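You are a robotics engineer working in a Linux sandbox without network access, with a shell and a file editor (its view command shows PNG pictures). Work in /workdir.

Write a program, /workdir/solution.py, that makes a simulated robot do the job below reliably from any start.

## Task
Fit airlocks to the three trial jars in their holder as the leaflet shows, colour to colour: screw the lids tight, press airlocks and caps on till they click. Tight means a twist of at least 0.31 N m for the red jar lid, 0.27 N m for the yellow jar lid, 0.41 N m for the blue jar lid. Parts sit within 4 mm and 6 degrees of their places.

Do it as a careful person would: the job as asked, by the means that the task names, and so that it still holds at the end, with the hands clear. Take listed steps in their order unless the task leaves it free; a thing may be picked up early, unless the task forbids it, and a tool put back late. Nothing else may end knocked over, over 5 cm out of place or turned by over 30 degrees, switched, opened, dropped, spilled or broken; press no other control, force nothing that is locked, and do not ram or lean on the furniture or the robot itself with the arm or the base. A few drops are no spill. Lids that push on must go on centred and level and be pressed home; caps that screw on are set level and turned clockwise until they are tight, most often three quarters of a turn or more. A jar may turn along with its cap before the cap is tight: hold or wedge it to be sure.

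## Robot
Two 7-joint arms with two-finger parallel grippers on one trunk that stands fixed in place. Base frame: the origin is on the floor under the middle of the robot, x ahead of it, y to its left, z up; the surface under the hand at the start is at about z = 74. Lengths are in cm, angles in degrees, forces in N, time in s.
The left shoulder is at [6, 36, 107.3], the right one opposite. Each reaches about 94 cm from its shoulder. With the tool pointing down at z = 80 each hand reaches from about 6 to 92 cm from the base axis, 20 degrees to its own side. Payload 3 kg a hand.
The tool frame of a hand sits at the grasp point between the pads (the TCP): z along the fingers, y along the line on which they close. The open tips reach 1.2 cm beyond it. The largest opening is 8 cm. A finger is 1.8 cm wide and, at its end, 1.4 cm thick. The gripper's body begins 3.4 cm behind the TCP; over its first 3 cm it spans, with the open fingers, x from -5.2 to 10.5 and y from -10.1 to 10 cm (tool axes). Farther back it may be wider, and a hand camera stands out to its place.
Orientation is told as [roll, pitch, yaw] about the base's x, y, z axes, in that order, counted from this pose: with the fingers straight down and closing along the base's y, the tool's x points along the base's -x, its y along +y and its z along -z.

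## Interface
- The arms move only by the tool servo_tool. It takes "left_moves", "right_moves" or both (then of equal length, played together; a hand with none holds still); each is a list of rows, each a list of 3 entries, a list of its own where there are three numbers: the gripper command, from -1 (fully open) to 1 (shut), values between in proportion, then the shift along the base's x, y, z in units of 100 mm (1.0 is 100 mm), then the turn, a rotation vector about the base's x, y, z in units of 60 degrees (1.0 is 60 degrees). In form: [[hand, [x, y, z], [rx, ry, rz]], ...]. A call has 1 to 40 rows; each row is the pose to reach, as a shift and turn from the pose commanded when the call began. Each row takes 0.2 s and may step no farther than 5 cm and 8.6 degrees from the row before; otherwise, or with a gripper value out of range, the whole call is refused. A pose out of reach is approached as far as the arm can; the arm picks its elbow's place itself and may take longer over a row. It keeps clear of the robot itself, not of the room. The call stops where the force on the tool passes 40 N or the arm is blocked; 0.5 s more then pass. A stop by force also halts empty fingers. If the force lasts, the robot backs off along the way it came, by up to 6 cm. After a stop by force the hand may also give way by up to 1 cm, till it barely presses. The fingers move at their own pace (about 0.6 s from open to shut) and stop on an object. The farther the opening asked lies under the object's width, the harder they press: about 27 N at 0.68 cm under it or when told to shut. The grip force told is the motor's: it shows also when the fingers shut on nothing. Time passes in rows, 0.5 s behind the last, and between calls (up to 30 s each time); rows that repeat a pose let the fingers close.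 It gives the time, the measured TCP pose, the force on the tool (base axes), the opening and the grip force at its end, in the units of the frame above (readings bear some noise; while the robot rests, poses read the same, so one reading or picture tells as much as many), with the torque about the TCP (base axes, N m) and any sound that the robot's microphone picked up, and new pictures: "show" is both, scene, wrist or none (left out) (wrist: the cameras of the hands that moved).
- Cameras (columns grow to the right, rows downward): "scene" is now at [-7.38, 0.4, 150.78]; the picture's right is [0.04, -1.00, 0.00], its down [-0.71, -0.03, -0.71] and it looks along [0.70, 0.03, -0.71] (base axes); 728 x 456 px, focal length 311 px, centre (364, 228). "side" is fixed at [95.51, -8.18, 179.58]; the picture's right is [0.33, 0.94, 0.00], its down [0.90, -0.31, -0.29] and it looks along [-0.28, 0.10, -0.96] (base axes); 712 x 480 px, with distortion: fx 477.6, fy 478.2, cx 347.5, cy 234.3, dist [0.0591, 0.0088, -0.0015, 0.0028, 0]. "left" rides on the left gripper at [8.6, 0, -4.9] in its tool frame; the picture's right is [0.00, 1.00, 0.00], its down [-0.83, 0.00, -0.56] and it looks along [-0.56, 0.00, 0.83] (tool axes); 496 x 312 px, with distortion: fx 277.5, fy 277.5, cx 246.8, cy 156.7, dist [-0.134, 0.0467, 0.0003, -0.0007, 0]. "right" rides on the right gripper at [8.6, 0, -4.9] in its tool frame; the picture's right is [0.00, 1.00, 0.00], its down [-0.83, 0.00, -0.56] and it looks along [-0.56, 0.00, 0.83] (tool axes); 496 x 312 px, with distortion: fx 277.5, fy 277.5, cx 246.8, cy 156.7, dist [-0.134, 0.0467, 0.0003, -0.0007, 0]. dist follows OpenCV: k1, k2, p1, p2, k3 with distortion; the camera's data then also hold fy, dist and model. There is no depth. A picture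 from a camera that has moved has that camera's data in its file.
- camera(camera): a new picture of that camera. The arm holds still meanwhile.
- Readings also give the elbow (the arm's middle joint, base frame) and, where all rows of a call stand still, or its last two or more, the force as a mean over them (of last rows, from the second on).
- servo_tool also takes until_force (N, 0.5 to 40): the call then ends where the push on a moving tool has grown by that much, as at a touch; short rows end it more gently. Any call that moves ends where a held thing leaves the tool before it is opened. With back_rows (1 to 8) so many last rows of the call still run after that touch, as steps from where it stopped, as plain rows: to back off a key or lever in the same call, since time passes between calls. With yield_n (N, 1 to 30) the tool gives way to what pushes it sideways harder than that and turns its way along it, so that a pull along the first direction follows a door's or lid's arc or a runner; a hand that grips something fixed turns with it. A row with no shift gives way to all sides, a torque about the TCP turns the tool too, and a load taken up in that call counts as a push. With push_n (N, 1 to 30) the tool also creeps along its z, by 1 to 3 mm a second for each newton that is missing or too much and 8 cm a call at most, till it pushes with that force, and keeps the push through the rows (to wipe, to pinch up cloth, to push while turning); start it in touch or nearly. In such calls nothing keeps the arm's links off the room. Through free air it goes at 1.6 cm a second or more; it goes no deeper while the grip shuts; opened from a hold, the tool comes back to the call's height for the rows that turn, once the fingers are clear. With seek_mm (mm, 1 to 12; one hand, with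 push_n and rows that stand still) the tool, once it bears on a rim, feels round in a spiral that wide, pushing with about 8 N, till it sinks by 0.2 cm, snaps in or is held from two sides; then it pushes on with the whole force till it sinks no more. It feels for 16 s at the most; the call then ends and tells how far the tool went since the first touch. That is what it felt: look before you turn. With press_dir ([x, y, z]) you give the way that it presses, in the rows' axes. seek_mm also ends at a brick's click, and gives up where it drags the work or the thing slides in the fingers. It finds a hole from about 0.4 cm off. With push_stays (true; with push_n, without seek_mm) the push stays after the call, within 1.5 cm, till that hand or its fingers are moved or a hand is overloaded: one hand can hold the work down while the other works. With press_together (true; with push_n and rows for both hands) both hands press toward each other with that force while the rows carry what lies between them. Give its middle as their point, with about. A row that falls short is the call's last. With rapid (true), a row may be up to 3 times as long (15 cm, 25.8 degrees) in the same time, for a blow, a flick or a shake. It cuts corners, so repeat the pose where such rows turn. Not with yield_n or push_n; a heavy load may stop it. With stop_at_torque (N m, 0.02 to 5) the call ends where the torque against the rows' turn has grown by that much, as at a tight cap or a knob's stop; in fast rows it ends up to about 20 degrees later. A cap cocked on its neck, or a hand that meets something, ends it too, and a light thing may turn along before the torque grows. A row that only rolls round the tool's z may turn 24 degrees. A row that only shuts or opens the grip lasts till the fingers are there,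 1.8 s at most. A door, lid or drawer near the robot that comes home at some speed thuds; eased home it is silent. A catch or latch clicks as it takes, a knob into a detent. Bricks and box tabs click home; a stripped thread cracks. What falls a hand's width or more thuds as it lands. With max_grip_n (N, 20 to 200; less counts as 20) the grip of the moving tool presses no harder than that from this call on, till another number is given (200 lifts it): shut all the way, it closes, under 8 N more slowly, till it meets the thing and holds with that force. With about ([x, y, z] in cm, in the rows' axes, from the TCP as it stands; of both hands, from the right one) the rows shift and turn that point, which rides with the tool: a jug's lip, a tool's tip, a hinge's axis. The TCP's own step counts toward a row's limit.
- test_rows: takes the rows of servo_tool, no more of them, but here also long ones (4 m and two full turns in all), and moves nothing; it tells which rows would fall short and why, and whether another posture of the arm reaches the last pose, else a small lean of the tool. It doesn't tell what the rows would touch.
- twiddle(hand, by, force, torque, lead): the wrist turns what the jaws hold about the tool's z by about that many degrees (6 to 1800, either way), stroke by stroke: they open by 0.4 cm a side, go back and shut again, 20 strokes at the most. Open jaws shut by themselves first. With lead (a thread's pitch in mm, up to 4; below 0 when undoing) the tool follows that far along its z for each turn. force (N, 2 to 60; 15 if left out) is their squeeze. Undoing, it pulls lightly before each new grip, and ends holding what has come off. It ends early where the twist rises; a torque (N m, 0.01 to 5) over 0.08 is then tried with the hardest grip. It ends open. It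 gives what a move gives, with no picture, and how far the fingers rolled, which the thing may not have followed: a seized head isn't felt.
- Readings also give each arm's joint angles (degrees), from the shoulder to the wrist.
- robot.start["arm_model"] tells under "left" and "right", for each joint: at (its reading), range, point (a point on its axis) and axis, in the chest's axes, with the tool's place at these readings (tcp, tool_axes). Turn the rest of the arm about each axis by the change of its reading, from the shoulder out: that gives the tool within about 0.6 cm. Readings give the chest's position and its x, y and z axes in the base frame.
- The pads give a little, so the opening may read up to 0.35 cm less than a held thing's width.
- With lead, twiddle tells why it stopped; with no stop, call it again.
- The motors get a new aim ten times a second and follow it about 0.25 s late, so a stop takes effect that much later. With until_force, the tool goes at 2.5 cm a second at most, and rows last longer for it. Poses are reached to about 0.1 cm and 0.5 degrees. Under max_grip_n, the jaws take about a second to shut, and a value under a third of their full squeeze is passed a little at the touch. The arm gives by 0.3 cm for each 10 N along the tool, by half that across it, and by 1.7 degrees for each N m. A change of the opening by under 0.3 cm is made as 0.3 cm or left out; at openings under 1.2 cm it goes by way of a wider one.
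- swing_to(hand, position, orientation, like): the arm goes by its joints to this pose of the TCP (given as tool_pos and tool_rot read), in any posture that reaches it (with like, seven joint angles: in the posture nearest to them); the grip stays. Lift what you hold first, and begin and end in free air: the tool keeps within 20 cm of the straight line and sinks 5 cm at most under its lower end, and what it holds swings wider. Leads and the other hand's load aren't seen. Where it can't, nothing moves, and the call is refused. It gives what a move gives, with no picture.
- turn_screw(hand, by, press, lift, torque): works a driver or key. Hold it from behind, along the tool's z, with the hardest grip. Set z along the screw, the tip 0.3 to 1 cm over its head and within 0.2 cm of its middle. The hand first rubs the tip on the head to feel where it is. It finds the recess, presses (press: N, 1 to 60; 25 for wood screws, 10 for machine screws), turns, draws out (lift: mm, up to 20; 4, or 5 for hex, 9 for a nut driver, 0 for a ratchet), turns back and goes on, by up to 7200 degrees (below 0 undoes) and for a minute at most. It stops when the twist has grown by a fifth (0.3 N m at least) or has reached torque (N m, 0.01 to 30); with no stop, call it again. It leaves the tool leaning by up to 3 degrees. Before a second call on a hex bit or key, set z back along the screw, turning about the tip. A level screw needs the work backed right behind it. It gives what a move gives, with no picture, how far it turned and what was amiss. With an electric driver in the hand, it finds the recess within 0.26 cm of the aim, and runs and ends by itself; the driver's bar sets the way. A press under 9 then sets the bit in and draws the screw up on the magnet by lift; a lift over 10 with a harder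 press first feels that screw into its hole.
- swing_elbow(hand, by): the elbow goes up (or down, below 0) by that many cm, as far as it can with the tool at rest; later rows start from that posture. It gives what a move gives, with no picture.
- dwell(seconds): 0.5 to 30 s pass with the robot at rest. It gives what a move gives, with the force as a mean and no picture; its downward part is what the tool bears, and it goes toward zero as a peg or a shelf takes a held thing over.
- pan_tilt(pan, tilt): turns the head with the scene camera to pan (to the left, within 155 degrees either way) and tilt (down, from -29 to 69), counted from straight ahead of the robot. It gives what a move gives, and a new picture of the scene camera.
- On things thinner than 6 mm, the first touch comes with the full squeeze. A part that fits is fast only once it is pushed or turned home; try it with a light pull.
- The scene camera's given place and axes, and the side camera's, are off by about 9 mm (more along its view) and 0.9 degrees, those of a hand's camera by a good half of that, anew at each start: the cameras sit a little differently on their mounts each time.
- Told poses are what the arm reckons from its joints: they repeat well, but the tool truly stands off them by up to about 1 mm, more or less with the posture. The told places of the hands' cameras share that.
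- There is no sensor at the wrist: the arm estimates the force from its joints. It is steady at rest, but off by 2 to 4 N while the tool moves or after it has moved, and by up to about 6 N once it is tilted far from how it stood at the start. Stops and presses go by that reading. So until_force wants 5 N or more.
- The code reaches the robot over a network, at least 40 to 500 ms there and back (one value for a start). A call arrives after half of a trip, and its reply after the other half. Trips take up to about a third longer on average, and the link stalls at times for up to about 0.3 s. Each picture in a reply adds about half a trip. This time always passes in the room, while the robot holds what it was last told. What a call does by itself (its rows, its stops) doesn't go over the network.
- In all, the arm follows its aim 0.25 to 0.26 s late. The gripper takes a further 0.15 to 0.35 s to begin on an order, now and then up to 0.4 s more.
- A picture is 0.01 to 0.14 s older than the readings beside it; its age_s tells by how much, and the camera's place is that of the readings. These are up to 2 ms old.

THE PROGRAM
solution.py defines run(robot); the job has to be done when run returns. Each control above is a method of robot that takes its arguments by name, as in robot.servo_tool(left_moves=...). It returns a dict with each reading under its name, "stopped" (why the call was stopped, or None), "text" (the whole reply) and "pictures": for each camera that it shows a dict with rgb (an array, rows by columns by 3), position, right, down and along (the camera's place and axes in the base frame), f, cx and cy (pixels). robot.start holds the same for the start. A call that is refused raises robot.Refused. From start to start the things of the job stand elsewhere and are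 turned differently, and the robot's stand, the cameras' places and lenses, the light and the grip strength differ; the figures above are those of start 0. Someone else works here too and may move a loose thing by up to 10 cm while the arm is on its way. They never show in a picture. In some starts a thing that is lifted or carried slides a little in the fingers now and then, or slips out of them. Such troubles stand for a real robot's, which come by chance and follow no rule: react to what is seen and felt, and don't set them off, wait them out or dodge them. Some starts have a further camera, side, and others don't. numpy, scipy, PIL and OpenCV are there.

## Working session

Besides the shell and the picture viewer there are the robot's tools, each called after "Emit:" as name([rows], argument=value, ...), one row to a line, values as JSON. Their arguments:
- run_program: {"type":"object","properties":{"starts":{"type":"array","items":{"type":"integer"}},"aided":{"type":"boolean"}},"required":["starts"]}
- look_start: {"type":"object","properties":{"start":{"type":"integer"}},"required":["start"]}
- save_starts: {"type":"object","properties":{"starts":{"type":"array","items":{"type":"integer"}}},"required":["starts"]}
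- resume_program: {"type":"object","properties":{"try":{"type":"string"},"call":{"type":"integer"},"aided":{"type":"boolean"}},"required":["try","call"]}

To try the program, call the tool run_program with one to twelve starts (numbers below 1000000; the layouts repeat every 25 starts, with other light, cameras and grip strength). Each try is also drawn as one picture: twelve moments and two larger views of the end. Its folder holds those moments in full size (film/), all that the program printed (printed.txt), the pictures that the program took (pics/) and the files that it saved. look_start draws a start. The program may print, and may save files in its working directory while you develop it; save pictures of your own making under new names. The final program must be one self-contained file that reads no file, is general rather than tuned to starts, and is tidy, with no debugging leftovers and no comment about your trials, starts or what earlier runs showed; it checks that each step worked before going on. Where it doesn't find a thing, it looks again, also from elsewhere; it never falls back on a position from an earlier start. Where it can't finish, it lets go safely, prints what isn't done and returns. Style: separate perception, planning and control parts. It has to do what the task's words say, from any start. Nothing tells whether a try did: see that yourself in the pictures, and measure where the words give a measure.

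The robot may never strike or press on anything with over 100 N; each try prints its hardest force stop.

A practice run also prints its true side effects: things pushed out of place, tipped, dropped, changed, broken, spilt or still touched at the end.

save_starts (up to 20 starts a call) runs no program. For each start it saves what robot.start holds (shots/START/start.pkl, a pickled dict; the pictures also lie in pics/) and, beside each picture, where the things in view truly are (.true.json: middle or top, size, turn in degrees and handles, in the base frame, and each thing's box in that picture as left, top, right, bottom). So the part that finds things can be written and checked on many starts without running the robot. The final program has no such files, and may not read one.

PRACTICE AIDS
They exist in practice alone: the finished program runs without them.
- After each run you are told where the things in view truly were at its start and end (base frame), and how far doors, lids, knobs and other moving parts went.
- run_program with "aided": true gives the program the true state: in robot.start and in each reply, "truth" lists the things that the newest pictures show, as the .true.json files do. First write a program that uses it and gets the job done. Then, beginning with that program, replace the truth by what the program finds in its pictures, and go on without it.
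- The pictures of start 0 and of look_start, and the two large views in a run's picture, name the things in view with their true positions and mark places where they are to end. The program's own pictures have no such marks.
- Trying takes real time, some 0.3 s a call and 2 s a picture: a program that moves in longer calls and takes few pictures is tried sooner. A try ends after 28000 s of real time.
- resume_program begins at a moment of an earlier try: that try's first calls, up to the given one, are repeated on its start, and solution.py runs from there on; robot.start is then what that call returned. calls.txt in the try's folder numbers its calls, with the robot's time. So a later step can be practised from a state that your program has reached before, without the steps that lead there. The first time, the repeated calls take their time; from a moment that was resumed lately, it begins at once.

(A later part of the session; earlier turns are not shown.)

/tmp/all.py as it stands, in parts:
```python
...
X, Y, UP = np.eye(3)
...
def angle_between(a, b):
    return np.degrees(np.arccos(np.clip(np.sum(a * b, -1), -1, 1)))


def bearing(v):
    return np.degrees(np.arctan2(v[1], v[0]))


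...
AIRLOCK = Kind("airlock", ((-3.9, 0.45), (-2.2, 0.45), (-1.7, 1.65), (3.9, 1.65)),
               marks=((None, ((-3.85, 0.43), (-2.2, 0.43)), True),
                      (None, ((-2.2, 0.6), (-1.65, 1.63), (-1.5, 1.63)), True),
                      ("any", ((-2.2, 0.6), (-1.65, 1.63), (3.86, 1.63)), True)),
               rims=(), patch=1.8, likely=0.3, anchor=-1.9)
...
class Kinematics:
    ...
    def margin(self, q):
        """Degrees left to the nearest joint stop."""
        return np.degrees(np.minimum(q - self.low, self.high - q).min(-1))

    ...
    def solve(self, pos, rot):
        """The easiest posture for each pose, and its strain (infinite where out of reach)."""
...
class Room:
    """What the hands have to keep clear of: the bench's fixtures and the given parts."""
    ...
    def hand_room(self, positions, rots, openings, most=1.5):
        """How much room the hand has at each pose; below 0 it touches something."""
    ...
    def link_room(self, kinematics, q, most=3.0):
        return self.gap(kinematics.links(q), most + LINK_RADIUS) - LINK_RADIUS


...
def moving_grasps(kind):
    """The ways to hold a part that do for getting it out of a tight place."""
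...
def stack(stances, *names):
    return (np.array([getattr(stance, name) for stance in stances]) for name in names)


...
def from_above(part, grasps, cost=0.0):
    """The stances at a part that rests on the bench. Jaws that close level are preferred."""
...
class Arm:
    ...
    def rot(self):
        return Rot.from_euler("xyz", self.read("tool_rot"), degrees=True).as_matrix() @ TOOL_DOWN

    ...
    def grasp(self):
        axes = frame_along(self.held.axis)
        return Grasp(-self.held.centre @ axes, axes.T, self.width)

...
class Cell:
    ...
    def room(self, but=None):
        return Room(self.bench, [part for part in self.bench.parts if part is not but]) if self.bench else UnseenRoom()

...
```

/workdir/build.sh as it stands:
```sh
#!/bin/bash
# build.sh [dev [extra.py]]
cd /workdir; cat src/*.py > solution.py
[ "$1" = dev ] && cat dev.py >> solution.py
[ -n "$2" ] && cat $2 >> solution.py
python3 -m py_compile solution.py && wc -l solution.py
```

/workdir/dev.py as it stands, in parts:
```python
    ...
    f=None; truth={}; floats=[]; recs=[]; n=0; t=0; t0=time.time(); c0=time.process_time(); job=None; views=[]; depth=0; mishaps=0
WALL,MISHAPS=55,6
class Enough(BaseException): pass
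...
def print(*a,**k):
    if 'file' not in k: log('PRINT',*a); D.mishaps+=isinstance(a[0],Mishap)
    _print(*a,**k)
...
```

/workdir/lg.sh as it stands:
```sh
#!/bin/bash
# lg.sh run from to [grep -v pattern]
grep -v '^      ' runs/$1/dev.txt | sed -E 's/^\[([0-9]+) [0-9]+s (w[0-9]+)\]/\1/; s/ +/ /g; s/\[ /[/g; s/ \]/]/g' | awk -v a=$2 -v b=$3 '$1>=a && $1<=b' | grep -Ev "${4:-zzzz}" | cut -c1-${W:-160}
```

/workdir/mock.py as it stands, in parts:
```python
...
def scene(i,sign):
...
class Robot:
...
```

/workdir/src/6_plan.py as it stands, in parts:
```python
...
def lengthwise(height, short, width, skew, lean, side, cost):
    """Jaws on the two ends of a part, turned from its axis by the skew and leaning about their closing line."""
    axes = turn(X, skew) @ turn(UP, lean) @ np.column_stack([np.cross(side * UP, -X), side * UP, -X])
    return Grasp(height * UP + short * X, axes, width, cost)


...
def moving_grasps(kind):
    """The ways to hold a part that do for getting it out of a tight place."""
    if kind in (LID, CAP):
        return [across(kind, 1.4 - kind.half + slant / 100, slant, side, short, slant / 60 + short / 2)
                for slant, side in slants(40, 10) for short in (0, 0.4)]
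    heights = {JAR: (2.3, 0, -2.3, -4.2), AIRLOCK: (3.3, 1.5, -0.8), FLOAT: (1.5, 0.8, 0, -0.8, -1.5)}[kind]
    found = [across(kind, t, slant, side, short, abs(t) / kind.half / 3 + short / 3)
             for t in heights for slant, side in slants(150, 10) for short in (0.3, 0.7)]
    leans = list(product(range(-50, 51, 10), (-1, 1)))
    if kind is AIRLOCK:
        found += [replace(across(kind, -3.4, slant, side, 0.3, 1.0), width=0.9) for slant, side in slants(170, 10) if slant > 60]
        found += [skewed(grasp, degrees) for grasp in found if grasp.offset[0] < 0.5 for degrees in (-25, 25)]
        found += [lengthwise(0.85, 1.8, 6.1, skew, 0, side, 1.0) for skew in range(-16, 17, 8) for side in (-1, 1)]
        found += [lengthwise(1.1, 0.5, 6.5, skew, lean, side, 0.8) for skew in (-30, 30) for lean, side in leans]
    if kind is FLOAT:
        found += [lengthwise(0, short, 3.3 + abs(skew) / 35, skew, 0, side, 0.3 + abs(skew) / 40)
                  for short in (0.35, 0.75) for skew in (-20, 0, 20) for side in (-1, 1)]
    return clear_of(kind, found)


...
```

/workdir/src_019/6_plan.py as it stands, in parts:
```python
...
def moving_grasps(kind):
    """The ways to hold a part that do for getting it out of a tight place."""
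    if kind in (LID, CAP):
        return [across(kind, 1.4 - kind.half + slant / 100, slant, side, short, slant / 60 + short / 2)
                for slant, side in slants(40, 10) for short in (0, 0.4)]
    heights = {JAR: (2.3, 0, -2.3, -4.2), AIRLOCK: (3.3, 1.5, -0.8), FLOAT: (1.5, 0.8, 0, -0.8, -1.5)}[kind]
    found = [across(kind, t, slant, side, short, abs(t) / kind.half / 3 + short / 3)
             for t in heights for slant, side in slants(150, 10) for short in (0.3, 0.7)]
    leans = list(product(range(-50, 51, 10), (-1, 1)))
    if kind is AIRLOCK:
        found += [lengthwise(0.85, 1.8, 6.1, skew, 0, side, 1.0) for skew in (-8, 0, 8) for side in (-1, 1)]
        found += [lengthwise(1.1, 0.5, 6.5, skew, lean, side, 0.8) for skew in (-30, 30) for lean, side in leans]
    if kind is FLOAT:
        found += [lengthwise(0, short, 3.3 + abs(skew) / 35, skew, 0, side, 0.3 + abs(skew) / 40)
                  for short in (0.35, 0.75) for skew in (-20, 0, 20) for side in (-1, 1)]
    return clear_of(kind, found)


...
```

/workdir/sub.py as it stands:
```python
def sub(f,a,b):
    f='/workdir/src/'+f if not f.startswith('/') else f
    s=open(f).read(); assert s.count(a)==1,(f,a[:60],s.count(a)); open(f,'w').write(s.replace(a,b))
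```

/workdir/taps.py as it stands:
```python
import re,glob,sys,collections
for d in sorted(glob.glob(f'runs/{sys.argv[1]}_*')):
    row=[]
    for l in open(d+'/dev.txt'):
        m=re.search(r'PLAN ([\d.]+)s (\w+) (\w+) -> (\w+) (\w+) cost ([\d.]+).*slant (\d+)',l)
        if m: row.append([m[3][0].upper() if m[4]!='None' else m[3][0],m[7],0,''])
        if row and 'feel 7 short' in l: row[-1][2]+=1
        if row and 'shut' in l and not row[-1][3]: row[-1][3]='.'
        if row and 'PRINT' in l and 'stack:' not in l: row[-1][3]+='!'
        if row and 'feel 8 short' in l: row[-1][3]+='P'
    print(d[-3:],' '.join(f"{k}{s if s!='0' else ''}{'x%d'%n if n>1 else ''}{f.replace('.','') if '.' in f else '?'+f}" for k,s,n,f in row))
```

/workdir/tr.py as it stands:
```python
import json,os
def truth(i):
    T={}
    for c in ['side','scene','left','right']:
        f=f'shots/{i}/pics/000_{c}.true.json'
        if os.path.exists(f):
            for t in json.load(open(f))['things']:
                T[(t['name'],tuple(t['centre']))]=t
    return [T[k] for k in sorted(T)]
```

```bash
cd /workdir; export OMP_NUM_THREADS=1 OPENBLAS_NUM_THREADS=1; cat > t24.py <<'E'
from mock import *
import collections
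i=int(sys.argv[1]); col=sys.argv[2]; B=scene(i,1); R=Robot(i); p=[q for q in B.loose if q.kind is AIRLOCK and q.colour==col][0]; B.loose=[p]; room=Room(B,[]); K=R.K['right']
S=from_above(p,moving_grasps(AIRLOCK)); print(len(S),p.centre,p.axis)
P,Rt,Bk=stack(S,'position','rot','back'); q,st=K.solve(P,Rt); ok=np.isfinite(st); print('reach',ok.sum())
S2=[s for s,o in zip(S,ok) if o]; P,Rt,Bk=stack(S2,'position','rot','back'); W=np.minimum(np.array([s.grasp.width+s.grasp.spread for s in S2])+.7,8)
fr=room.hand_room(P,Rt,W); fr2=np.min([room.hand_room(P+Bk*a+l*UP,Rt,W) for a,l in((.5,0),(1,0),(1,4),(1,9))],0); lk=room.link_room(K,q[ok]); mg=K.margin(q[ok])
for k in np.argsort(-np.minimum(fr,fr2))[:12]:
    s=S2[k]; z=s.rot[:,2]; print(f'w{s.grasp.width} sp{s.grasp.spread:.1f} head {bearing(z):.0f} lean {angle_between(z,-UP):.0f} cam {s.rot[2,0]:.1f} room {fr[k]:.2f} {fr2[k]:.2f} link {lk[k]:.1f} margin {mg[k]:.0f}',np.degrees(q[ok][k]).round())
E
python3 t24.py 0 yellow
```

```text
2286 [ 94.2 -26.4  75.7] [0.1 1.  0. ]
reach 71
w6.5 sp0.0 head 21 lean 47 cam 0.7 room 0.74 1.50 link 2.7 margin 2 [  -8.   97.   46.   31.  -41.   16. -201.]
w6.1 sp0.0 head -5 lean 38 cam 0.6 room -0.23 -0.13 link 3.0 margin 17 [   2.   82.   10.   43.  -38.   22. -144.]
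w6.1 sp0.0 head -5 lean 60 cam 0.9 room -0.24 0.32 link 1.3 margin 12 [  -8.   87.   29.   40. -124.   16.  -82.]
w6.1 sp0.0 head -5 lean 45 cam 0.7 room -0.24 -0.13 link 3.0 margin 16 [  -5.   83.   21.   44.  -71.   18. -123.]
w6.1 sp0.0 head -5 lean 30 cam -0.5 room -0.25 -0.17 link 3.0 margin 10 [ 8. 89. -4. 27. -6. 36. 18.]
w6.1 sp0.0 head -5 lean 30 cam 0.5 room -0.25 -0.17 link 3.0 margin 11 [   8.   88.   -3.   27.   -7.   36. -161.]
w6.1 sp0.0 head -5 lean 53 cam 0.8 room -0.26 -0.04 link 1.6 margin 13 [  -8.   86.   27.   42.  -99.   16. -103.]
w6.1 sp0.0 head -5 lean 30 cam 0.5 room -0.26 -0.28 link 3.0 margin 11 [   8.   88.   -3.   27.   -7.   36. -145.]
w6.1 sp0.0 head -5 lean 30 cam -0.5 room -0.26 -0.28 link 3.0 margin 10 [ 9. 89. -4. 27. -6. 36. 34.]
w6.1 sp0.0 head -5 lean 53 cam 0.8 room -0.31 0.14 link 1.6 margin 13 [  -8.   86.   28.   42.  -99.   16. -111.]
w6.1 sp0.0 head -5 lean 52 cam 0.8 room -0.33 -0.00 link 1.6 margin 14 [ -8.  85.  27.  42. -98.  16. -87.]
w6.1 sp0.0 head -5 lean 38 cam 0.6 room -0.31 -0.34 link 3.0 margin 17 [   1.   82.   10.   43.  -38.   22. -152.]
```

```bash
cd /workdir; export OMP_NUM_THREADS=1 OPENBLAS_NUM_THREADS=1; grep -h -A6 "PLAN.* w6\.[15]" runs/019*/dev.txt | grep "PLAN\|shut" | cut -c1-150; python3 - <<'E'
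from sub import sub
sub('6_plan.py','''for skew in range(-16, 17, 8) for side in (-1, 1)]
''','''for skew in (-8, 0, 8) for side in (-1, 1)]
        found += [replace(lengthwise(0.85, 1.6, 6.1, skew, lean, side, 1.3), spread=0.7) for skew in (-15, 15) for lean, side in leans]
''')
E
python3 t24.py 0 yellow | head -7;  timeout 500 python3 mock.py 1 0
```

```text
[267 483s w970] PLAN 6.8s red airlock -> None right cost 2.24 open 7.7 w6.1 off [1.8  0.   0.85] slant 90 lean 23
[277 506s w997]   shut 5.94/6.10 F35.3
[339 616s w1204] PLAN 7.7s yellow airlock -> None right cost 2.73 open 8.0 w6.5 off [0.5 0.  1.1] slant 113 lean 27
[346 641s w1233]   shut 6.29/6.50 F35.0
[780 1349s w2560] PLAN 8.5s red airlock -> None right cost 2.54 open 7.7 w6.1 off [1.8  0.   0.85] slant 90 lean 15
[791 1379s w2594]   shut 6.05/6.10 F30.2
[422 857s w1733] PLAN 17.7s yellow airlock -> None right cost 2.22 open 8.0 w6.5 off [0.5 0.  1.1] slant 80 lean 10
[431 893s w1777]   shut 6.28/6.50 F40.3
[439 908s w1808] PLAN 0.5s yellow airlock -> yellow right cost 0.85 open 4.9 w3.3 off [0.6 0.  2.4] slant 70 lean 21
[498 1043s w2082] PLAN 7.2s red airlock -> None right cost 2.29 open 7.7 w6.1 off [1.8  0.   0.85] slant 90 lean 8
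[506 1065s w2109]   shut 6.06/6.10 F41.3
[514 1081s w2140] PLAN 0.4s red airlock -> red left cost 0.27 open 4.9 w3.3 off [0.  0.  2.4] slant 50 lean 40
[395 812s w1758] PLAN 15.9s red airlock -> None right cost 2.22 open 7.7 w6.1 off [1.8  0.   0.85] slant 90 lean 23
[403 843s w1792]   shut 6.05/6.10 F25.3
[411 859s w1825] PLAN 0.3s red airlock -> red left cost 0.50 open 4.9 w3.3 off [0.  0.  2.4] slant 70 lean 20
2878 [ 94.2 -26.4  75.7] [0.1 1.  0. ]
reach 187
w6.5 sp0.0 head 21 lean 47 cam 0.7 room 0.74 1.50 link 2.7 margin 2 [  -8.   97.   46.   31.  -41.   16. -201.]
w6.1 sp0.7 head 12 lean 43 cam 0.7 room 0.60 0.92 link 3.0 margin 11 [  -1.   88.   18.   36.  -20.   15. -179.]
w6.1 sp0.7 head 10 lean 50 cam 0.8 room 0.53 1.10 link 1.6 margin 8 [  -5.   91.   24.   36.  -44.    7. -164.]
w6.1 sp0.7 head 9 lean 57 cam 0.8 room 0.47 1.47 link -1.2 margin 7 [   1.   92.    8.   36.  -29.   -5. -165.]
w6.1 sp0.7 head 10 lean 40 cam 0.6 room 0.41 0.67 link 3.0 margin 12 [   0.   87.   15.   37.  -18.   18. -178.]
0 1 62s plan 53s calls 334 STAGE cap(12,-15) 0.5 | STAGE float(20,-17) 2.3 | STAGE jar(27,27) 2.2 | STAGE airlock(30,-32) 4.5 w6.1 skew
```

```bash
cd /workdir; sed -i 's/^WALL,MISHAPS=55,6/WALL,MISHAPS=62,6/; s/log(.END cpu.,round(time.process_time()-D.c0))/log("END cpu",round(time.process_time()-D.c0),"MB",__import__("resource").getrusage(0).ru_maxrss\/\/1024)/' dev.py; ./build.sh dev
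```

```text
2202 solution.py
```

Emit:
run_program(starts=[125,114,115,101,106,117,120,119,128,133], aided=true)

```text
start 125: the program ran to its end; ended at 1739 s after 783 calls; force stops 0; side effects: none; picture: runs/021_start125/film.png
truly, at the start (base frame, cm): red trial jar middle [73.8, 16.3, 80.4], turned 172.0 degrees; white float middle [84.0, -11.3, 75.1], turned -92.0 degrees; yellow trial jar middle [90.6, 33.3, 76.7], turned -91.0 degrees; white float middle [76.7, -30.6, 75.1], turned 2.0 degrees; blue trial jar middle [77.5, 26.0, 80.4], turned -90.0 degrees; white float middle [72.1, -22.7, 76.6], turned 26.0 degrees; red jar lid middle [68.5, 37.9, 75.9], turned -17.0 degrees; red airlock middle [78.0, -19.0, 79.3], turned -90.0 degrees; red airlock cap middle [75.7, -9.3, 75.6], turned 15.0 degrees; yellow jar lid middle [68.5, 26.0, 75.9], turned -90.0 degrees; yellow airlock middle [94.2, -26.4, 75.7], turned -5.0 degrees; yellow airlock cap middle [62.8, -12.4, 75.6], turned 103.0 degrees; blue jar lid middle [55.6, 34.6, 75.9], turned 12.0 degrees; blue airlock middle [83.0, 5.1, 76.3], turned 15.0 degrees; blue airlock cap middle [50.5, -2.9, 74.6], turned 40.0 degrees; jar holder middle [64.0, 6.0, 76.8], turned -90.0 degrees
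truly, at the end (base frame, cm): red trial jar middle [65.0, 15.6, 81.4], turned -50.0 degrees; white float middle [63.0, -21.8, 76.0], turned 90.0 degrees; yellow trial jar middle [64.9, 6.0, 81.4], turned -6.0 degrees; white float middle [76.7, -30.6, 75.1], turned 2.0 degrees; blue trial jar middle [64.8, -3.6, 81.4], turned -160.0 degrees; white float middle [72.1, -22.7, 76.6], turned 26.0 degrees; red jar lid middle [65.0, 15.6, 86.6], turned -17.0 degrees; red airlock middle [65.0, 15.6, 89.6], turned -81.0 degrees; red airlock cap middle [49.0, -21.9, 74.6], turned -61.0 degrees; yellow jar lid middle [64.9, 6.0, 86.6], turned -96.0 degrees; yellow airlock middle [95.0, -25.5, 75.7], turned 0.0 degrees; yellow airlock cap middle [62.8, -12.4, 75.6], turned 103.0 degrees; blue jar lid middle [64.8, -3.6, 86.6], turned 91.0 degrees; blue airlock middle [84.3, 3.0, 75.9], turned -34.0 degrees; blue airlock cap middle [50.5, -2.9, 74.6], turned 40.0 degrees; airlock leaflet middle [96.0, 6.0, 87.3], turned -90.0 degrees
the blue airlock isn't where it was
the right hand fell short: None
the left hand fell short: None
the left hand fell short: None
the left hand fell short: None
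the left hand fell short: None
the yellow airlock slipped out of the right hand
DEV CAP [3, 3, 3]

start 114: the program ran to its end; ended at 1085 s after 548 calls; force stops 0; side effects: none; picture: runs/021_start114/film.png
truly, at the start (base frame, cm): red trial jar middle [78.3, 2.7, 80.4], turned -139.0 degrees; white float middle [73.4, -10.6, 76.6], turned 75.0 degrees; yellow trial jar middle [78.5, 45.2, 76.8], turned 1.0 degrees; white float middle [73.4, -31.9, 76.6], turned 28.0 degrees; blue trial jar middle [77.5, 21.0, 80.4], turned -90.0 degrees; white float middle [83.9, -23.6, 75.0], turned 87.0 degrees; red jar lid middle [68.0, 33.9, 75.9], turned -178.0 degrees; red airlock middle [73.6, -23.9, 76.6], turned -179.0 degrees; red airlock cap middle [74.3, 14.8, 75.6], turned -97.0 degrees; yellow jar lid middle [68.5, 21.0, 75.9], turned -90.0 degrees; yellow airlock middle [92.8, -31.0, 75.7], turned -13.0 degrees; yellow airlock cap middle [61.5, -21.0, 75.6], turned 84.0 degrees; blue jar lid middle [53.4, 29.1, 75.5], turned -47.0 degrees; blue airlock middle [74.6, -17.6, 76.6], turned -17.0 degrees; blue airlock cap middle [67.9, -31.9, 75.6], turned 110.0 degrees; jar holder middle [64.0, 1.0, 76.8], turned -90.0 degrees
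truly, at the end (base frame, cm): red trial jar middle [64.8, 10.6, 81.4], turned 142.0 degrees; white float middle [64.8, 0.6, 90.8], turned 29.0 degrees; yellow trial jar middle [64.8, 0.9, 81.4], turned 65.0 degrees; white float middle [64.8, 10.5, 90.8], turned -175.0 degrees; blue trial jar middle [64.8, -8.7, 81.4], turned -128.0 degrees; white float middle [64.6, -8.8, 90.8], turned 156.0 degrees; red jar lid middle [64.8, 10.6, 86.6], turned -9.0 degrees; red airlock middle [64.8, 10.6, 89.6], turned -17.0 degrees; red airlock cap middle [64.8, 10.6, 93.2], turned -67.0 degrees; yellow jar lid middle [64.8, 0.9, 86.6], turned -164.0 degrees; yellow airlock middle [64.8, 0.9, 89.6], turned 106.0 degrees; yellow airlock cap middle [64.8, 0.9, 93.2], turned 144.0 degrees; blue jar lid middle [64.8, -8.7, 86.6], turned 137.0 degrees; blue airlock middle [64.8, -8.7, 89.6], turned -22.0 degrees; blue airlock cap middle [64.8, -8.7, 93.2], turned -45.0 degrees; straining cloth middle [67.0, -50.1, 76.0], its own corners [[63.6, -44.5, 74.1], [62.1, -54.5, 74.1], [69.2, -58.0, 74.1], [72.8, -40.5, 74.1]], 29% lying open
the red airlock isn't where it was
the red airlock isn't where it was
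red stack: done
yellow stack: done
blue stack: done

start 115: the program ran to its end; ended at 1523 s after 733 calls; force stops 0; side effects: none; picture: runs/021_start115/film.png
truly, at the start (base frame, cm): red trial jar middle [74.8, 12.9, 80.4], turned 37.0 degrees; white float middle [84.1, -12.0, 75.0], turned 91.0 degrees; yellow trial jar middle [79.6, 44.0, 76.8], turned 174.0 degrees; white float middle [73.1, -21.1, 76.6], turned -141.0 degrees; blue trial jar middle [77.5, 21.0, 80.4], turned -90.0 degrees; white float middle [71.8, -31.9, 76.6], turned 122.0 degrees; red jar lid middle [66.9, 33.8, 75.9], turned 161.0 degrees; red airlock middle [81.5, -22.7, 76.6], turned 132.0 degrees; red airlock cap middle [76.3, -10.7, 75.6], turned -131.0 degrees; yellow jar lid middle [68.5, 21.0, 75.9], turned -90.0 degrees; yellow airlock middle [78.0, -30.0, 79.3], turned -90.0 degrees; yellow airlock cap middle [64.7, -19.4, 75.6], turned 159.0 degrees; blue jar lid middle [57.3, 33.9, 75.8], turned -100.0 degrees; blue airlock middle [79.1, 4.0, 76.6], turned -175.0 degrees; blue airlock cap middle [49.9, -4.1, 74.6], turned 125.0 degrees; jar holder middle [64.0, 1.0, 76.8], turned -90.0 degrees
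truly, at the end (base frame, cm): red trial jar middle [65.1, 10.6, 81.4], turned 55.0 degrees; white float middle [49.1, -17.9, 75.0], turned -90.0 degrees; yellow trial jar middle [65.0, 1.1, 81.4], turned -87.0 degrees; white float middle [73.2, -21.1, 76.6], turned -141.0 degrees; blue trial jar middle [65.1, -8.4, 81.4], turned -139.0 degrees; white float middle [71.9, -31.9, 76.6], turned 122.0 degrees; red jar lid middle [65.1, 10.6, 86.6], turned 53.0 degrees; red airlock middle [81.5, -22.8, 76.6], turned 163.0 degrees; red airlock cap middle [48.9, 20.0, 74.6], turned -55.0 degrees; yellow jar lid middle [65.0, 1.1, 86.6], turned 118.0 degrees; yellow airlock middle [78.1, -30.0, 79.3], turned -90.0 degrees; yellow airlock cap middle [64.8, -19.4, 75.6], turned 159.0 degrees; blue jar lid middle [65.1, -8.4, 86.6], turned 139.0 degrees; blue airlock middle [79.1, 4.2, 76.7], turned 113.0 degrees; blue airlock cap middle [49.9, -4.1, 74.6], turned 125.0 degrees; jar holder middle [64.1, 1.0, 76.8], turned -90.0 degrees
the blue lid doesn't take its thread
the blue lid doesn't take its thread
the red lid doesn't take its thread
the yellow lid doesn't take its thread
the yellow lid doesn't take its thread
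the yellow lid doesn't take its thread
the yellow lid doesn't take its thread
DEV CAP [2, 1, 2]

start 101: the program ran to its end; ended at 1774 s after 868 calls; force stops 0; side effects: none; picture: runs/021_start101/film.png
truly, at the start (base frame, cm): red trial jar middle [74.5, 22.1, 80.4], turned -114.0 degrees; white float middle [75.3, 12.9, 76.6], turned 106.0 degrees; yellow trial jar middle [91.9, 42.6, 76.8], turned 90.0 degrees; white float middle [71.1, -17.3, 76.6], turned 119.0 degrees; blue trial jar middle [77.5, 31.0, 80.4], turned -90.0 degrees; white float middle [69.2, -25.1, 75.0], turned -178.0 degrees; red jar lid middle [67.1, 45.4, 75.9], turned -114.0 degrees; red airlock middle [91.9, -17.7, 75.7], turned 178.0 degrees; red airlock cap middle [70.1, -8.0, 75.6], turned -107.0 degrees; yellow jar lid middle [68.5, 31.0, 75.9], turned -90.0 degrees; yellow airlock middle [77.1, -30.7, 75.7], turned 88.0 degrees; yellow airlock cap middle [51.6, 4.0, 74.6], turned 162.0 degrees; blue jar lid middle [57.3, 39.4, 75.9], turned 174.0 degrees; blue airlock middle [84.4, 15.1, 75.9], turned -27.0 degrees; blue airlock cap middle [62.9, -14.6, 75.6], turned 83.0 degrees; jar holder middle [64.0, 11.0, 76.8], turned -90.0 degrees
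truly, at the end (base frame, cm): red trial jar middle [65.0, 20.6, 81.4], turned 145.0 degrees; white float middle [64.9, 10.8, 90.8], turned -134.0 degrees; yellow trial jar middle [65.0, 10.9, 81.4], turned 129.0 degrees; white float middle [65.0, 20.5, 90.8], turned -23.0 degrees; blue trial jar middle [64.8, 1.3, 81.4], turned 80.0 degrees; white float middle [64.9, 1.2, 90.8], turned 120.0 degrees; red jar lid middle [65.0, 20.6, 86.6], turned 78.0 degrees; red airlock middle [65.0, 20.6, 89.6], turned 50.0 degrees; red airlock cap middle [70.1, -8.0, 75.6], turned -107.0 degrees; yellow jar lid middle [65.0, 10.9, 86.6], turned -85.0 degrees; yellow airlock middle [65.0, 10.9, 89.6], turned 65.0 degrees; yellow airlock cap middle [65.0, 10.9, 93.2], turned -56.0 degrees; blue jar lid middle [64.8, 1.3, 86.6], turned -38.0 degrees; blue airlock middle [64.8, 1.3, 89.6], turned 136.0 degrees; blue airlock cap middle [64.8, 1.3, 93.2], turned -38.0 degrees; straining cloth middle [67.0, -40.0, 76.0], its own corners [[63.6, -34.5, 74.1], [62.1, -44.5, 74.1], [69.2, -48.0, 74.1], [72.7, -30.3, 74.1]], 30% lying open
the blue lid slipped out of the left hand
the white float isn't where it was
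the white float isn't where it was
the right hand fell short: None
no airlock for the yellow stack is found and in reach
the yellow airlock isn't where it was
no airlock for the yellow stack is found and in reach
DEV CAP [5, 3, 6]

start 106: the program ran to its end; ended at 1028 s after 515 calls; force stops 0; side effects: none; picture: runs/021_start106/film.png
truly, at the start (base frame, cm): red trial jar middle [77.5, 6.1, 80.4], turned 102.0 degrees; white float middle [73.7, -13.5, 76.6], turned 112.0 degrees; yellow trial jar middle [77.2, 43.2, 76.8], turned -2.0 degrees; white float middle [69.5, -21.7, 76.6], turned 117.0 degrees; blue trial jar middle [79.8, 20.6, 80.4], turned -3.0 degrees; white float middle [84.9, -23.3, 75.0], turned -95.0 degrees; red jar lid middle [67.1, 32.2, 75.9], turned -54.0 degrees; red airlock middle [69.1, -28.0, 76.6], turned -115.0 degrees; red airlock cap middle [76.5, -3.7, 75.6], turned -2.0 degrees; yellow jar lid middle [68.5, 21.0, 75.9], turned -90.0 degrees; yellow airlock middle [91.5, -34.3, 75.7], turned 174.0 degrees; yellow airlock cap middle [64.8, -35.8, 74.6], turned -47.0 degrees; blue jar lid middle [56.6, 30.6, 75.9], turned -45.0 degrees; blue airlock middle [79.7, -14.8, 76.6], turned -82.0 degrees; blue airlock cap middle [49.8, -6.7, 74.6], turned 149.0 degrees; jar holder middle [64.0, 1.0, 76.8], turned -90.0 degrees
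truly, at the end (base frame, cm): red trial jar middle [64.8, 10.6, 81.4], turned 158.0 degrees; white float middle [65.3, -8.8, 90.8], turned 99.0 degrees; yellow trial jar middle [64.9, 1.1, 81.4], turned 168.0 degrees; white float middle [65.0, 1.1, 90.8], turned 90.0 degrees; blue trial jar middle [65.0, -8.7, 81.4], turned -34.0 degrees; white float middle [64.6, 10.8, 90.8], turned -90.0 degrees; red jar lid middle [64.8, 10.6, 86.6], turned 117.0 degrees; red airlock middle [64.8, 10.6, 89.6], turned -39.0 degrees; red airlock cap middle [64.8, 10.6, 93.2], turned 102.0 degrees; yellow jar lid middle [64.9, 1.1, 86.6], turned -177.0 degrees; yellow airlock middle [64.9, 1.1, 89.6], turned -166.0 degrees; yellow airlock cap middle [64.9, 1.1, 93.2], turned 14.0 degrees; blue jar lid middle [65.0, -8.7, 86.6], turned -2.0 degrees; blue airlock middle [65.0, -8.7, 89.6], turned -141.0 degrees; blue airlock cap middle [65.0, -8.7, 93.2], turned 22.0 degrees; straining cloth middle [67.0, -50.1, 76.0], its own corners [[63.6, -44.5, 74.1], [62.1, -54.5, 74.1], [69.2, -58.0, 74.1], [72.8, -40.5, 74.1]], 29% lying open
the blue airlock slipped out of the right hand
the yellow airlock isn't where it was
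red stack: done
yellow stack: done
blue stack: done

start 117: the program ran to its end; ended at 1141 s after 545 calls; force stops 1, the hardest at 40 N; side effects: none; picture: runs/021_start117/film.png
truly, at the start (base frame, cm): red trial jar middle [71.4, 9.2, 80.4], turned -106.0 degrees; white float middle [71.7, -14.8, 76.6], turned -90.0 degrees; yellow trial jar middle [76.1, 34.3, 80.4], turned 65.0 degrees; white float middle [64.5, -24.0, 76.6], turned -90.0 degrees; blue trial jar middle [73.4, 22.4, 80.4], turned 109.0 degrees; white float middle [64.6, -36.7, 75.0], turned 178.0 degrees; red jar lid middle [62.4, 35.6, 75.8], turned -150.0 degrees; red airlock middle [79.9, -25.5, 75.6], turned -12.0 degrees; red airlock cap middle [62.8, -18.7, 75.6], turned -65.0 degrees; yellow jar lid middle [63.5, 21.0, 75.9], turned -90.0 degrees; yellow airlock middle [68.1, -27.3, 76.7], turned -174.0 degrees; yellow airlock cap middle [42.3, -38.7, 74.6], turned -100.0 degrees; blue jar lid middle [50.6, 31.5, 75.9], turned 16.0 degrees; blue airlock middle [79.8, -18.7, 75.6], turned -5.0 degrees; blue airlock cap middle [59.7, -24.9, 75.6], turned -179.0 degrees; jar holder middle [59.0, 1.0, 76.8], turned -90.0 degrees
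truly, at the end (base frame, cm): red trial jar middle [60.0, 10.5, 81.4], turned 73.0 degrees; white float middle [60.1, 1.0, 90.8], turned -61.0 degrees; yellow trial jar middle [59.9, 1.1, 81.4], turned -79.0 degrees; white float middle [59.9, 10.7, 90.8], turned -22.0 degrees; blue trial jar middle [60.0, -8.7, 81.4], turned 148.0 degrees; white float middle [60.2, -8.8, 90.8], turned 96.0 degrees; red jar lid middle [60.0, 10.5, 86.6], turned 139.0 degrees; red airlock middle [60.0, 10.5, 89.6], turned -79.0 degrees; red airlock cap middle [60.0, 10.5, 93.2], turned -117.0 degrees; yellow jar lid middle [59.9, 1.1, 86.6], turned -132.0 degrees; yellow airlock middle [59.9, 1.1, 89.6], turned -136.0 degrees; yellow airlock cap middle [59.9, 1.1, 93.2], turned 78.0 degrees; blue jar lid middle [60.0, -8.7, 86.6], turned -86.0 degrees; blue airlock middle [60.0, -8.7, 89.6], turned 74.0 degrees; blue airlock cap middle [60.0, -8.7, 93.2], turned 141.0 degrees; straining cloth middle [62.0, -50.1, 76.0], its own corners [[58.6, -44.5, 74.1], [57.1, -54.5, 74.1], [64.2, -58.0, 74.1], [67.8, -40.5, 74.1]], 29% lying open
the left jaws stopped at 3.47 cm instead of 5.50 cm
the yellow airlock slipped out of the right hand
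red stack: done
yellow stack: done
blue stack: done

start 120: the program ran to its end; ended at 1023 s after 546 calls; force stops 0; side effects: none; picture: runs/021_start120/film.png
truly, at the start (base frame, cm): red trial jar middle [75.2, 3.8, 80.4], turned -20.0 degrees; white float middle [79.2, -21.2, 75.0], turned 90.0 degrees; yellow trial jar middle [79.9, 31.2, 79.4], turned -30.0 degrees; white float middle [78.9, -28.6, 75.0], turned -89.0 degrees; blue trial jar middle [76.6, 21.1, 80.4], turned 172.0 degrees; white float middle [66.3, -31.6, 76.6], turned -107.0 degrees; red jar lid middle [62.8, 34.2, 75.9], turned -134.0 degrees; red airlock middle [68.7, -23.7, 78.2], turned -139.0 degrees; red airlock cap middle [73.8, -12.5, 75.6], turned -115.0 degrees; yellow jar lid middle [66.9, 20.3, 75.9], turned -96.0 degrees; yellow airlock middle [65.7, -23.6, 76.6], turned 4.0 degrees; yellow airlock cap middle [56.8, -29.1, 75.6], turned -39.0 degrees; blue jar lid middle [55.5, 25.5, 75.9], turned -90.0 degrees; blue airlock middle [65.6, -16.9, 76.7], turned -178.0 degrees; blue airlock cap middle [62.2, -36.4, 74.6], turned 89.0 degrees; jar holder middle [59.0, 1.0, 76.8], turned -90.0 degrees
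truly, at the end (base frame, cm): red trial jar middle [59.9, 10.6, 81.4], turned 157.0 degrees; white float middle [60.0, 10.7, 90.8], turned -40.0 degrees; yellow trial jar middle [59.8, 1.0, 81.4], turned -50.0 degrees; white float middle [59.8, -8.7, 90.8], turned 96.0 degrees; blue trial jar middle [59.7, -8.6, 81.4], turned -107.0 degrees; white float middle [59.7, 1.0, 90.8], turned -32.0 degrees; red jar lid middle [59.9, 10.6, 86.6], turned 81.0 degrees; red airlock middle [59.9, 10.6, 89.6], turned -114.0 degrees; red airlock cap middle [59.9, 10.6, 93.3], turned 57.0 degrees; yellow jar lid middle [59.8, 1.0, 86.6], turned -169.0 degrees; yellow airlock middle [59.8, 1.0, 89.6], turned -166.0 degrees; yellow airlock cap middle [59.8, 1.0, 93.2], turned 111.0 degrees; blue jar lid middle [59.7, -8.6, 86.6], turned -55.0 degrees; blue airlock middle [59.7, -8.6, 89.6], turned -8.0 degrees; blue airlock cap middle [59.7, -8.6, 93.2], turned 4.0 degrees; straining cloth middle [62.0, -50.1, 76.0], its own corners [[58.6, -44.5, 74.1], [57.1, -54.5, 74.1], [64.2, -58.0, 74.1], [67.8, -40.5, 74.1]], 29% lying open
the red airlock doesn't click
red stack: done
yellow stack: done
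blue stack: done

start 119: the program ran to its end; ended at 1319 s after 699 calls; force stops 0; side effects: none; picture: runs/021_start119/film.png
truly, at the start (base frame, cm): red trial jar middle [72.5, 17.0, 80.4], turned -90.0 degrees; white float middle [72.1, 8.6, 76.6], turned 143.0 degrees; yellow trial jar middle [80.7, 34.8, 79.4], turned 27.0 degrees; white float middle [67.8, -17.3, 76.6], turned 64.0 degrees; blue trial jar middle [75.0, 26.1, 80.4], turned -89.0 degrees; white float middle [67.6, -23.9, 76.6], turned -29.0 degrees; red jar lid middle [63.3, 36.8, 75.9], turned -30.0 degrees; red airlock middle [76.8, -19.1, 76.6], turned -118.0 degrees; red airlock cap middle [67.9, 0.7, 75.6], turned -179.0 degrees; yellow jar lid middle [63.5, 26.0, 75.9], turned -90.0 degrees; yellow airlock middle [72.8, -35.5, 75.7], turned 83.0 degrees; yellow airlock cap middle [59.5, -23.7, 75.6], turned -16.0 degrees; blue jar lid middle [54.5, 36.4, 75.9], turned -14.0 degrees; blue airlock middle [79.5, -4.3, 75.9], turned 22.0 degrees; blue airlock cap middle [43.4, -7.2, 74.6], turned 173.0 degrees; jar holder middle [59.0, 6.0, 76.8], turned -90.0 degrees
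truly, at the end (base frame, cm): red trial jar middle [59.7, 15.7, 81.4], turned -23.0 degrees; white float middle [59.8, 6.3, 90.8], turned 142.0 degrees; yellow trial jar middle [59.9, 6.2, 81.4], turned 0.0 degrees; white float middle [60.0, -3.5, 90.8], turned 66.0 degrees; blue trial jar middle [59.9, -3.4, 81.4], turned -162.0 degrees; white float middle [59.8, 15.6, 90.8], turned -51.0 degrees; red jar lid middle [59.7, 15.7, 86.6], turned -164.0 degrees; red airlock middle [59.7, 15.7, 89.6], turned 150.0 degrees; red airlock cap middle [59.7, 15.7, 93.2], turned -178.0 degrees; yellow jar lid middle [59.9, 6.2, 86.6], turned -164.0 degrees; yellow airlock middle [59.9, 6.2, 89.6], turned -150.0 degrees; yellow airlock cap middle [59.9, 6.2, 93.2], turned -69.0 degrees; blue jar lid middle [59.9, -3.4, 86.6], turned 93.0 degrees; blue airlock middle [59.9, -3.4, 89.6], turned -96.0 degrees; blue airlock cap middle [59.9, -3.4, 93.2], turned -112.0 degrees; straining cloth middle [62.0, -45.1, 76.0], its own corners [[58.6, -39.5, 74.1], [57.1, -49.5, 74.1], [64.2, -53.0, 74.1], [67.8, -35.5, 74.1]], 29% lying open
the blue lid slipped out of the left hand
the red airlock slipped out of the right hand
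the white float can't be fitted as it is held
no float for the red stack is found and in reach
red stack: done
yellow stack: done
blue stack: done

start 128: the program ran to its end; ended at 941 s after 494 calls; force stops 0; side effects: none; picture: runs/021_start128/film.png
truly, at the start (base frame, cm): red trial jar middle [70.8, 7.3, 80.4], turned -139.0 degrees; white float middle [67.2, -7.9, 76.6], turned 139.0 degrees; yellow trial jar middle [86.5, 38.8, 76.8], turned -86.0 degrees; white float middle [67.7, -16.7, 76.6], turned 39.0 degrees; blue trial jar middle [72.5, 23.1, 80.4], turned -33.0 degrees; white float middle [67.6, -25.1, 76.6], turned -157.0 degrees; red jar lid middle [63.5, 35.0, 75.9], turned -90.0 degrees; red airlock middle [76.4, -19.7, 76.6], turned 164.0 degrees; red airlock cap middle [74.5, -4.2, 75.6], turned -87.0 degrees; yellow jar lid middle [63.5, 26.0, 75.9], turned -90.0 degrees; yellow airlock middle [76.8, -35.1, 75.7], turned 80.0 degrees; yellow airlock cap middle [55.3, -28.9, 75.3], turned -107.0 degrees; blue jar lid middle [52.3, 33.9, 75.9], turned -49.0 degrees; blue airlock middle [80.1, -10.9, 75.6], turned 0.0 degrees; blue airlock cap middle [49.5, 1.0, 75.1], turned -12.0 degrees; straining cloth middle [62.0, -45.1, 76.0], its own corners [[58.6, -39.5, 74.1], [57.1, -49.5, 74.1], [64.2, -53.0, 74.1], [67.8, -35.5, 74.1]], 29% lying open
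truly, at the end (base frame, cm): red trial jar middle [60.0, 15.4, 81.4], turned 26.0 degrees; white float middle [60.1, 15.6, 90.8], turned 79.0 degrees; yellow trial jar middle [59.8, 6.0, 81.4], turned 176.0 degrees; white float middle [59.8, 6.0, 90.8], turned -102.0 degrees; blue trial jar middle [59.7, -3.5, 81.4], turned -69.0 degrees; white float middle [59.8, -3.4, 90.8], turned -172.0 degrees; red jar lid middle [60.0, 15.4, 86.6], turned 151.0 degrees; red airlock middle [60.0, 15.4, 89.6], turned 21.0 degrees; red airlock cap middle [60.0, 15.4, 93.2], turned -79.0 degrees; yellow jar lid middle [59.8, 6.0, 86.6], turned 171.0 degrees; yellow airlock middle [59.8, 6.0, 89.6], turned -169.0 degrees; yellow airlock cap middle [59.8, 6.0, 93.2], turned 25.0 degrees; blue jar lid middle [59.7, -3.5, 86.6], turned 21.0 degrees; blue airlock middle [59.7, -3.5, 89.6], turned 45.0 degrees; blue airlock cap middle [59.7, -3.5, 93.2], turned 154.0 degrees; straining cloth middle [62.0, -45.1, 76.0], its own corners [[58.6, -39.5, 74.1], [57.1, -49.5, 74.1], [64.2, -53.0, 74.1], [67.8, -35.5, 74.1]], 29% lying open
red stack: done
yellow stack: done
blue stack: done

start 133: the program ran to its end; ended at 1010 s after 520 calls; force stops 0; side effects: none; picture: runs/021_start133/film.png
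truly, at the start (base frame, cm): red trial jar middle [72.5, 12.0, 80.4], turned -90.0 degrees; white float middle [73.4, 3.6, 76.6], turned -168.0 degrees; yellow trial jar middle [75.3, 46.1, 76.8], turned -23.0 degrees; white float middle [73.6, -34.9, 75.0], turned -4.0 degrees; blue trial jar middle [72.5, 21.0, 80.4], turned -90.0 degrees; white float middle [64.5, -30.0, 76.6], turned -90.0 degrees; red jar lid middle [62.1, 34.6, 75.9], turned -11.0 degrees; red airlock middle [76.4, -23.4, 76.6], turned 99.0 degrees; red airlock cap middle [68.1, -18.1, 75.6], turned -11.0 degrees; yellow jar lid middle [63.5, 21.0, 75.9], turned -90.0 degrees; yellow airlock middle [68.6, -30.6, 76.6], turned 88.0 degrees; yellow airlock cap middle [47.7, -6.7, 74.6], turned -163.0 degrees; blue jar lid middle [47.9, 30.1, 75.0], turned -28.0 degrees; blue airlock middle [73.8, -14.1, 76.6], turned 168.0 degrees; blue airlock cap middle [56.0, -22.4, 75.6], turned 54.0 degrees; jar holder middle [59.0, 1.0, 76.8], turned -90.0 degrees
truly, at the end (base frame, cm): red trial jar middle [59.7, 10.5, 81.4], turned 100.0 degrees; white float middle [59.7, 10.6, 90.8], turned 169.0 degrees; yellow trial jar middle [60.0, 1.0, 81.4], turned -135.0 degrees; white float middle [59.8, -8.7, 90.8], turned -143.0 degrees; blue trial jar middle [59.7, -8.6, 81.4], turned -127.0 degrees; white float middle [59.9, 0.9, 90.8], turned 9.0 degrees; red jar lid middle [59.7, 10.5, 86.6], turned -165.0 degrees; red airlock middle [59.7, 10.5, 89.6], turned 176.0 degrees; red airlock cap middle [59.7, 10.5, 93.3], turned 86.0 degrees; yellow jar lid middle [60.0, 1.0, 86.6], turned -123.0 degrees; yellow airlock middle [60.0, 1.0, 89.6], turned -98.0 degrees; yellow airlock cap middle [60.0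, 1.0, 93.2], turned 150.0 degrees; blue jar lid middle [59.7, -8.6, 86.6], turned 153.0 degrees; blue airlock middle [59.7, -8.6, 89.6], turned -17.0 degrees; blue airlock cap middle [59.7, -8.6, 93.2], turned 152.0 degrees; straining cloth middle [62.0, -50.1, 76.0], its own corners [[58.6, -44.5, 74.1], [57.1, -54.5, 74.1], [64.2, -58.0, 74.1], [67.8, -40.5, 74.1]], 29% lying open
the red airlock slipped out of the right hand
red stack: done
yellow stack: done
blue stack: done
```

```bash
cd /workdir; python3 taps.py 021; grep -h END runs/021*/dev.txt | tr '\n' ' '; echo; W=170 ./lg.sh 021_start115 95 200 "way|  tw" | head -50
```

```text
101 J J j110 J75 L L! L L A60 a76 A50 a85 A50 F80 F10 F10?! F10?! F10 C C!! A40?!!!
106 c J45 J J L L L A50x7 a100! A50 a80 A40?! A40 F20 F? F f100 F90 C C C
114 c10 J45x2 Jx2 J L L L a100 A50 a90?! a90 A50?! A40 a109 A80? A80x3 F90 F20 F C C C
115 c f100 J45x4 J J L! L! L L! L L! L! L! L!!
117 J J J L L! L Lx2 A50 a90 A50? A50! A50 a90 A50x3 F90 F10 F C C C
119 c J J J L L L! Lx8 A70 a90 A50! A50 a76 A60 F10 F! F! F Cx3 C C
120 c J J J L L L A30? A30x2P! A80 A80x3 A80? A80 F90 F f100 F90 C C C
125 c f100 J J j110 J75 L L L A40?! A30! A30P! A30P! A30P! A30P! a101!!
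128 c J J j100 J75 L L L A80 a90 A50 a90 A50 F F F20 C Cx3 C
133 c J75 J J L L L a95 A50? A50 a90 A50? A50 a90! a90 A50? A50 F90 F F10 C C C
[865 1774s w2918] END cpu 210 MB 286 [515 1028s w1948] END cpu 141 MB 163 [543 1085s w2155] END cpu 136 MB 163 [732 1523s w2834] END cpu 173 MB 259 [545 1141s w2038] END cpu 136 MB 179 [698 1319s w2279] END cpu 167 MB 249 [545 1022s w1821] END cpu 100 MB 182 [783 1739s w2743] END cpu 182 MB 264 [494 941s w1741] END cpu 149 MB 163 [519 1010s w1955] END cpu 146 MB 163 
95 feel 7 short 2.71 [65.12 0.6 87.26] F [-1.6 1.9 0.1] yellow jar r0.85 at [64.96 0.76 83.8] t0.5 ERR[0.06 -0.04 0.3] t1
98 feel 7 short 2.84 [65.33 0.57 87.4] F [-1.7 0.1 2.] yellow jar r0.85 at [65.17 0.71 83.94] t0.2 ERR[0.07 -0.09 0.24] t1
101 feel 7 short 2.83 [64.89 0.61 87.38] F [-0.6 -0.4 1.6] yellow jar r0.85 at [64.73 0.75 83.92] t0.1 ERR[0.13 -0.05 0.32] t1
104 feel 7 short 0.62 [65.22 0.68 85.18] F [-2.8 1.3 3.5] yellow jar r0.85 at [65.07 0.81 81.72] t0.2 ERR[0.07 0.01 0.32] t1
107 fitted v26+0 yellow jar r0.56 at [65.16 0.77 81.41] t0.2 ERR[0.26 -0.13 0.01] t0 moved [0.25 0.16 0.02]
107 base v26 yellow/1 r0.56 [65.18 0.77] moved [0.27 0.16] ERR[0.28 -0.13]
107 PLAN 0.3s red jar -> red left cost 0.10 open 7.2 w5.6 off [0. 0. 2.8] slant 0 lean 0
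112 rest v27 red jar r0.75 at [74.86 12.87 80.41] t0.0 ERR[0.06 -0.03 0.01] t0 moved [-0.05 0.02 0.] 0
114 feel 10 short 0.04 [74.88 12.84 83.2] F [-2.3 -1.6 2.] None
115 shut 5.56/5.60 F28.8
120 held v28 red jar r0.87 at [64.96 10.11 86.54] t0.5 ERR[0.16 -0.09 0.04] t0 moved [-0.02 0. -0.05] 0.6 w5.56
120 base v28 red/0 r0.88 [64.05 0.84] moved [-0.16 0.23] ERR[0.05 -0.16]
122 held v29 red jar r0.86 at [64.83 10.28 85.52] t0.2 ERR[0.13 -0.12 0.02] t1 moved [-0.01 -0. -0.03] 0.1 w5.56
122 base v29 red/0 r0.91 [64.04 0.89] moved [-0.01 0.05] ERR[0.04 -0.11]
124 feel 7 short 0.40 [64.85 10.36 84.19] F [-2.2 -1. 4.5] red jar r0.86 at [64.87 10.34 81.47] t0.2 ERR[0.17 -0.16 0.07] t0
127 fitted v30+0 red jar r0.67 at [64.87 10.37 81.4] t0.1 ERR[0.07 -0.13 0.] t0 moved [0.11 -0.02 0.]
127 base v30 red/1 r0.67 [64.88 10.37] moved [0.12 -0.02] ERR[0.08 -0.13]
127 PLAN 0.5s blue jar -> blue left cost 0.10 open 7.2 w5.6 off [0. 0. 2.8] slant 0 lean 0
131 rest v31 blue jar r0.70 at [77.57 20.99 80.41] t0.0 ERR[0.07 -0.01 0.01] t0 moved [-0.04 0.02 0.] 0
133 feel 10 short 0.08 [77.5 20.96 83.22] F [-1.9 -0.9 1.4] None
134 shut 5.56/5.60 F29.2
139 held v32 blue jar r0.84 at [64.73 -8.67 86.5] t0.5 ERR[0.13 -0.07 0.] t1 moved [-0.06 0.04 -0.06] 0.6 w5.56
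139 base v32 blue/0 r0.73 [64.09 0.96] moved [0.04 0.07] ERR[0.09 -0.04]
141 feel 7 short 0.34 [64.73 -8.5 84.2] F [-1.2 -0.6 4.4] blue jar r0.84 at [64.79 -8.55 81.43] t0.2 ERR[0.19 -0.05 0.03] t0
144 fitted v33+0 blue jar r0.65 at [64.76 -8.54 81.4] t0.1 ERR[0.06 -0.04 0.] t0 moved [-0.01 0.01 0.]
144 base v33 blue/1 r0.65 [64.76 -8.53] moved [-0.01 0.01] ERR[0.06 -0.03]
144 PLAN 0.2s blue lid -> blue left cost 0.19 open 7.1 w5.5 off [0. 0. 0.45] slant 0 lean 19
149 rest v34 blue lid r0.92 at [57.36 33.79 75.7] t18.7 ERR[0.06 -0.11 -0.1] t19 moved [-0.07 -0.08 -0.] 1
151 feel 10 short 0.03 [57.26 33.88 76.15] F [-1.3 0.9 0.4] None
152 shut 5.38/5.50 F28.6
157 held v35 blue lid r0.87 at [64.85 -8.58 90.25] t0.4 ERR[0.15 0.02 0.05] t0 moved [-0.04 -0.03 -0.02] 0.1 w5.38
157 base v35 blue/1 r0.69 [64.82 -8.42] moved [0.05 0.12] ERR[0.12 0.08]
159 feel 7 short 0.91 [64.83 -8.41 87.67] F [-1.3 -1.4 3.2] blue lid r0.87 at [64.86 -8.41 87.2] t0.2 ERR[0.16 -0.01 0.] t0
160 roll 290 [64.83 -8.55 87.56] q7 -166.4 [0.03 0.07 0.12] ('blue trial jar', 81.4, -107.0) ('blue jar lid', 86.9, 88.0)
164 shut 5.38/5.50 F29.0
165 roll 290 [64.89 -8.62 87.45] q7 -184.4 [0.18 -0.13 0.09] ('blue trial jar', 81.4, -125.0) ('blue jar lid', 86.6, 158.0)
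169 shut 5.40/5.50 F28.1
170 roll 290 [65.03 -8.56 87.6] q7 -186.1 [0.25 -0.09 0.03] ('blue trial jar', 81.4, -54.0) ('blue jar lid', 86.6, -133.0)
174 shut 5.40/5.50 F28.8
175 roll 290 [65.06 -8.63 87.79] q7 -185.9 [0.01 0.2 0.19] ('blue trial jar', 81.4, 17.0) ('blue jar lid', 86.6, -63.0)
177 PRINT the blue lid doesn't take its thread
```

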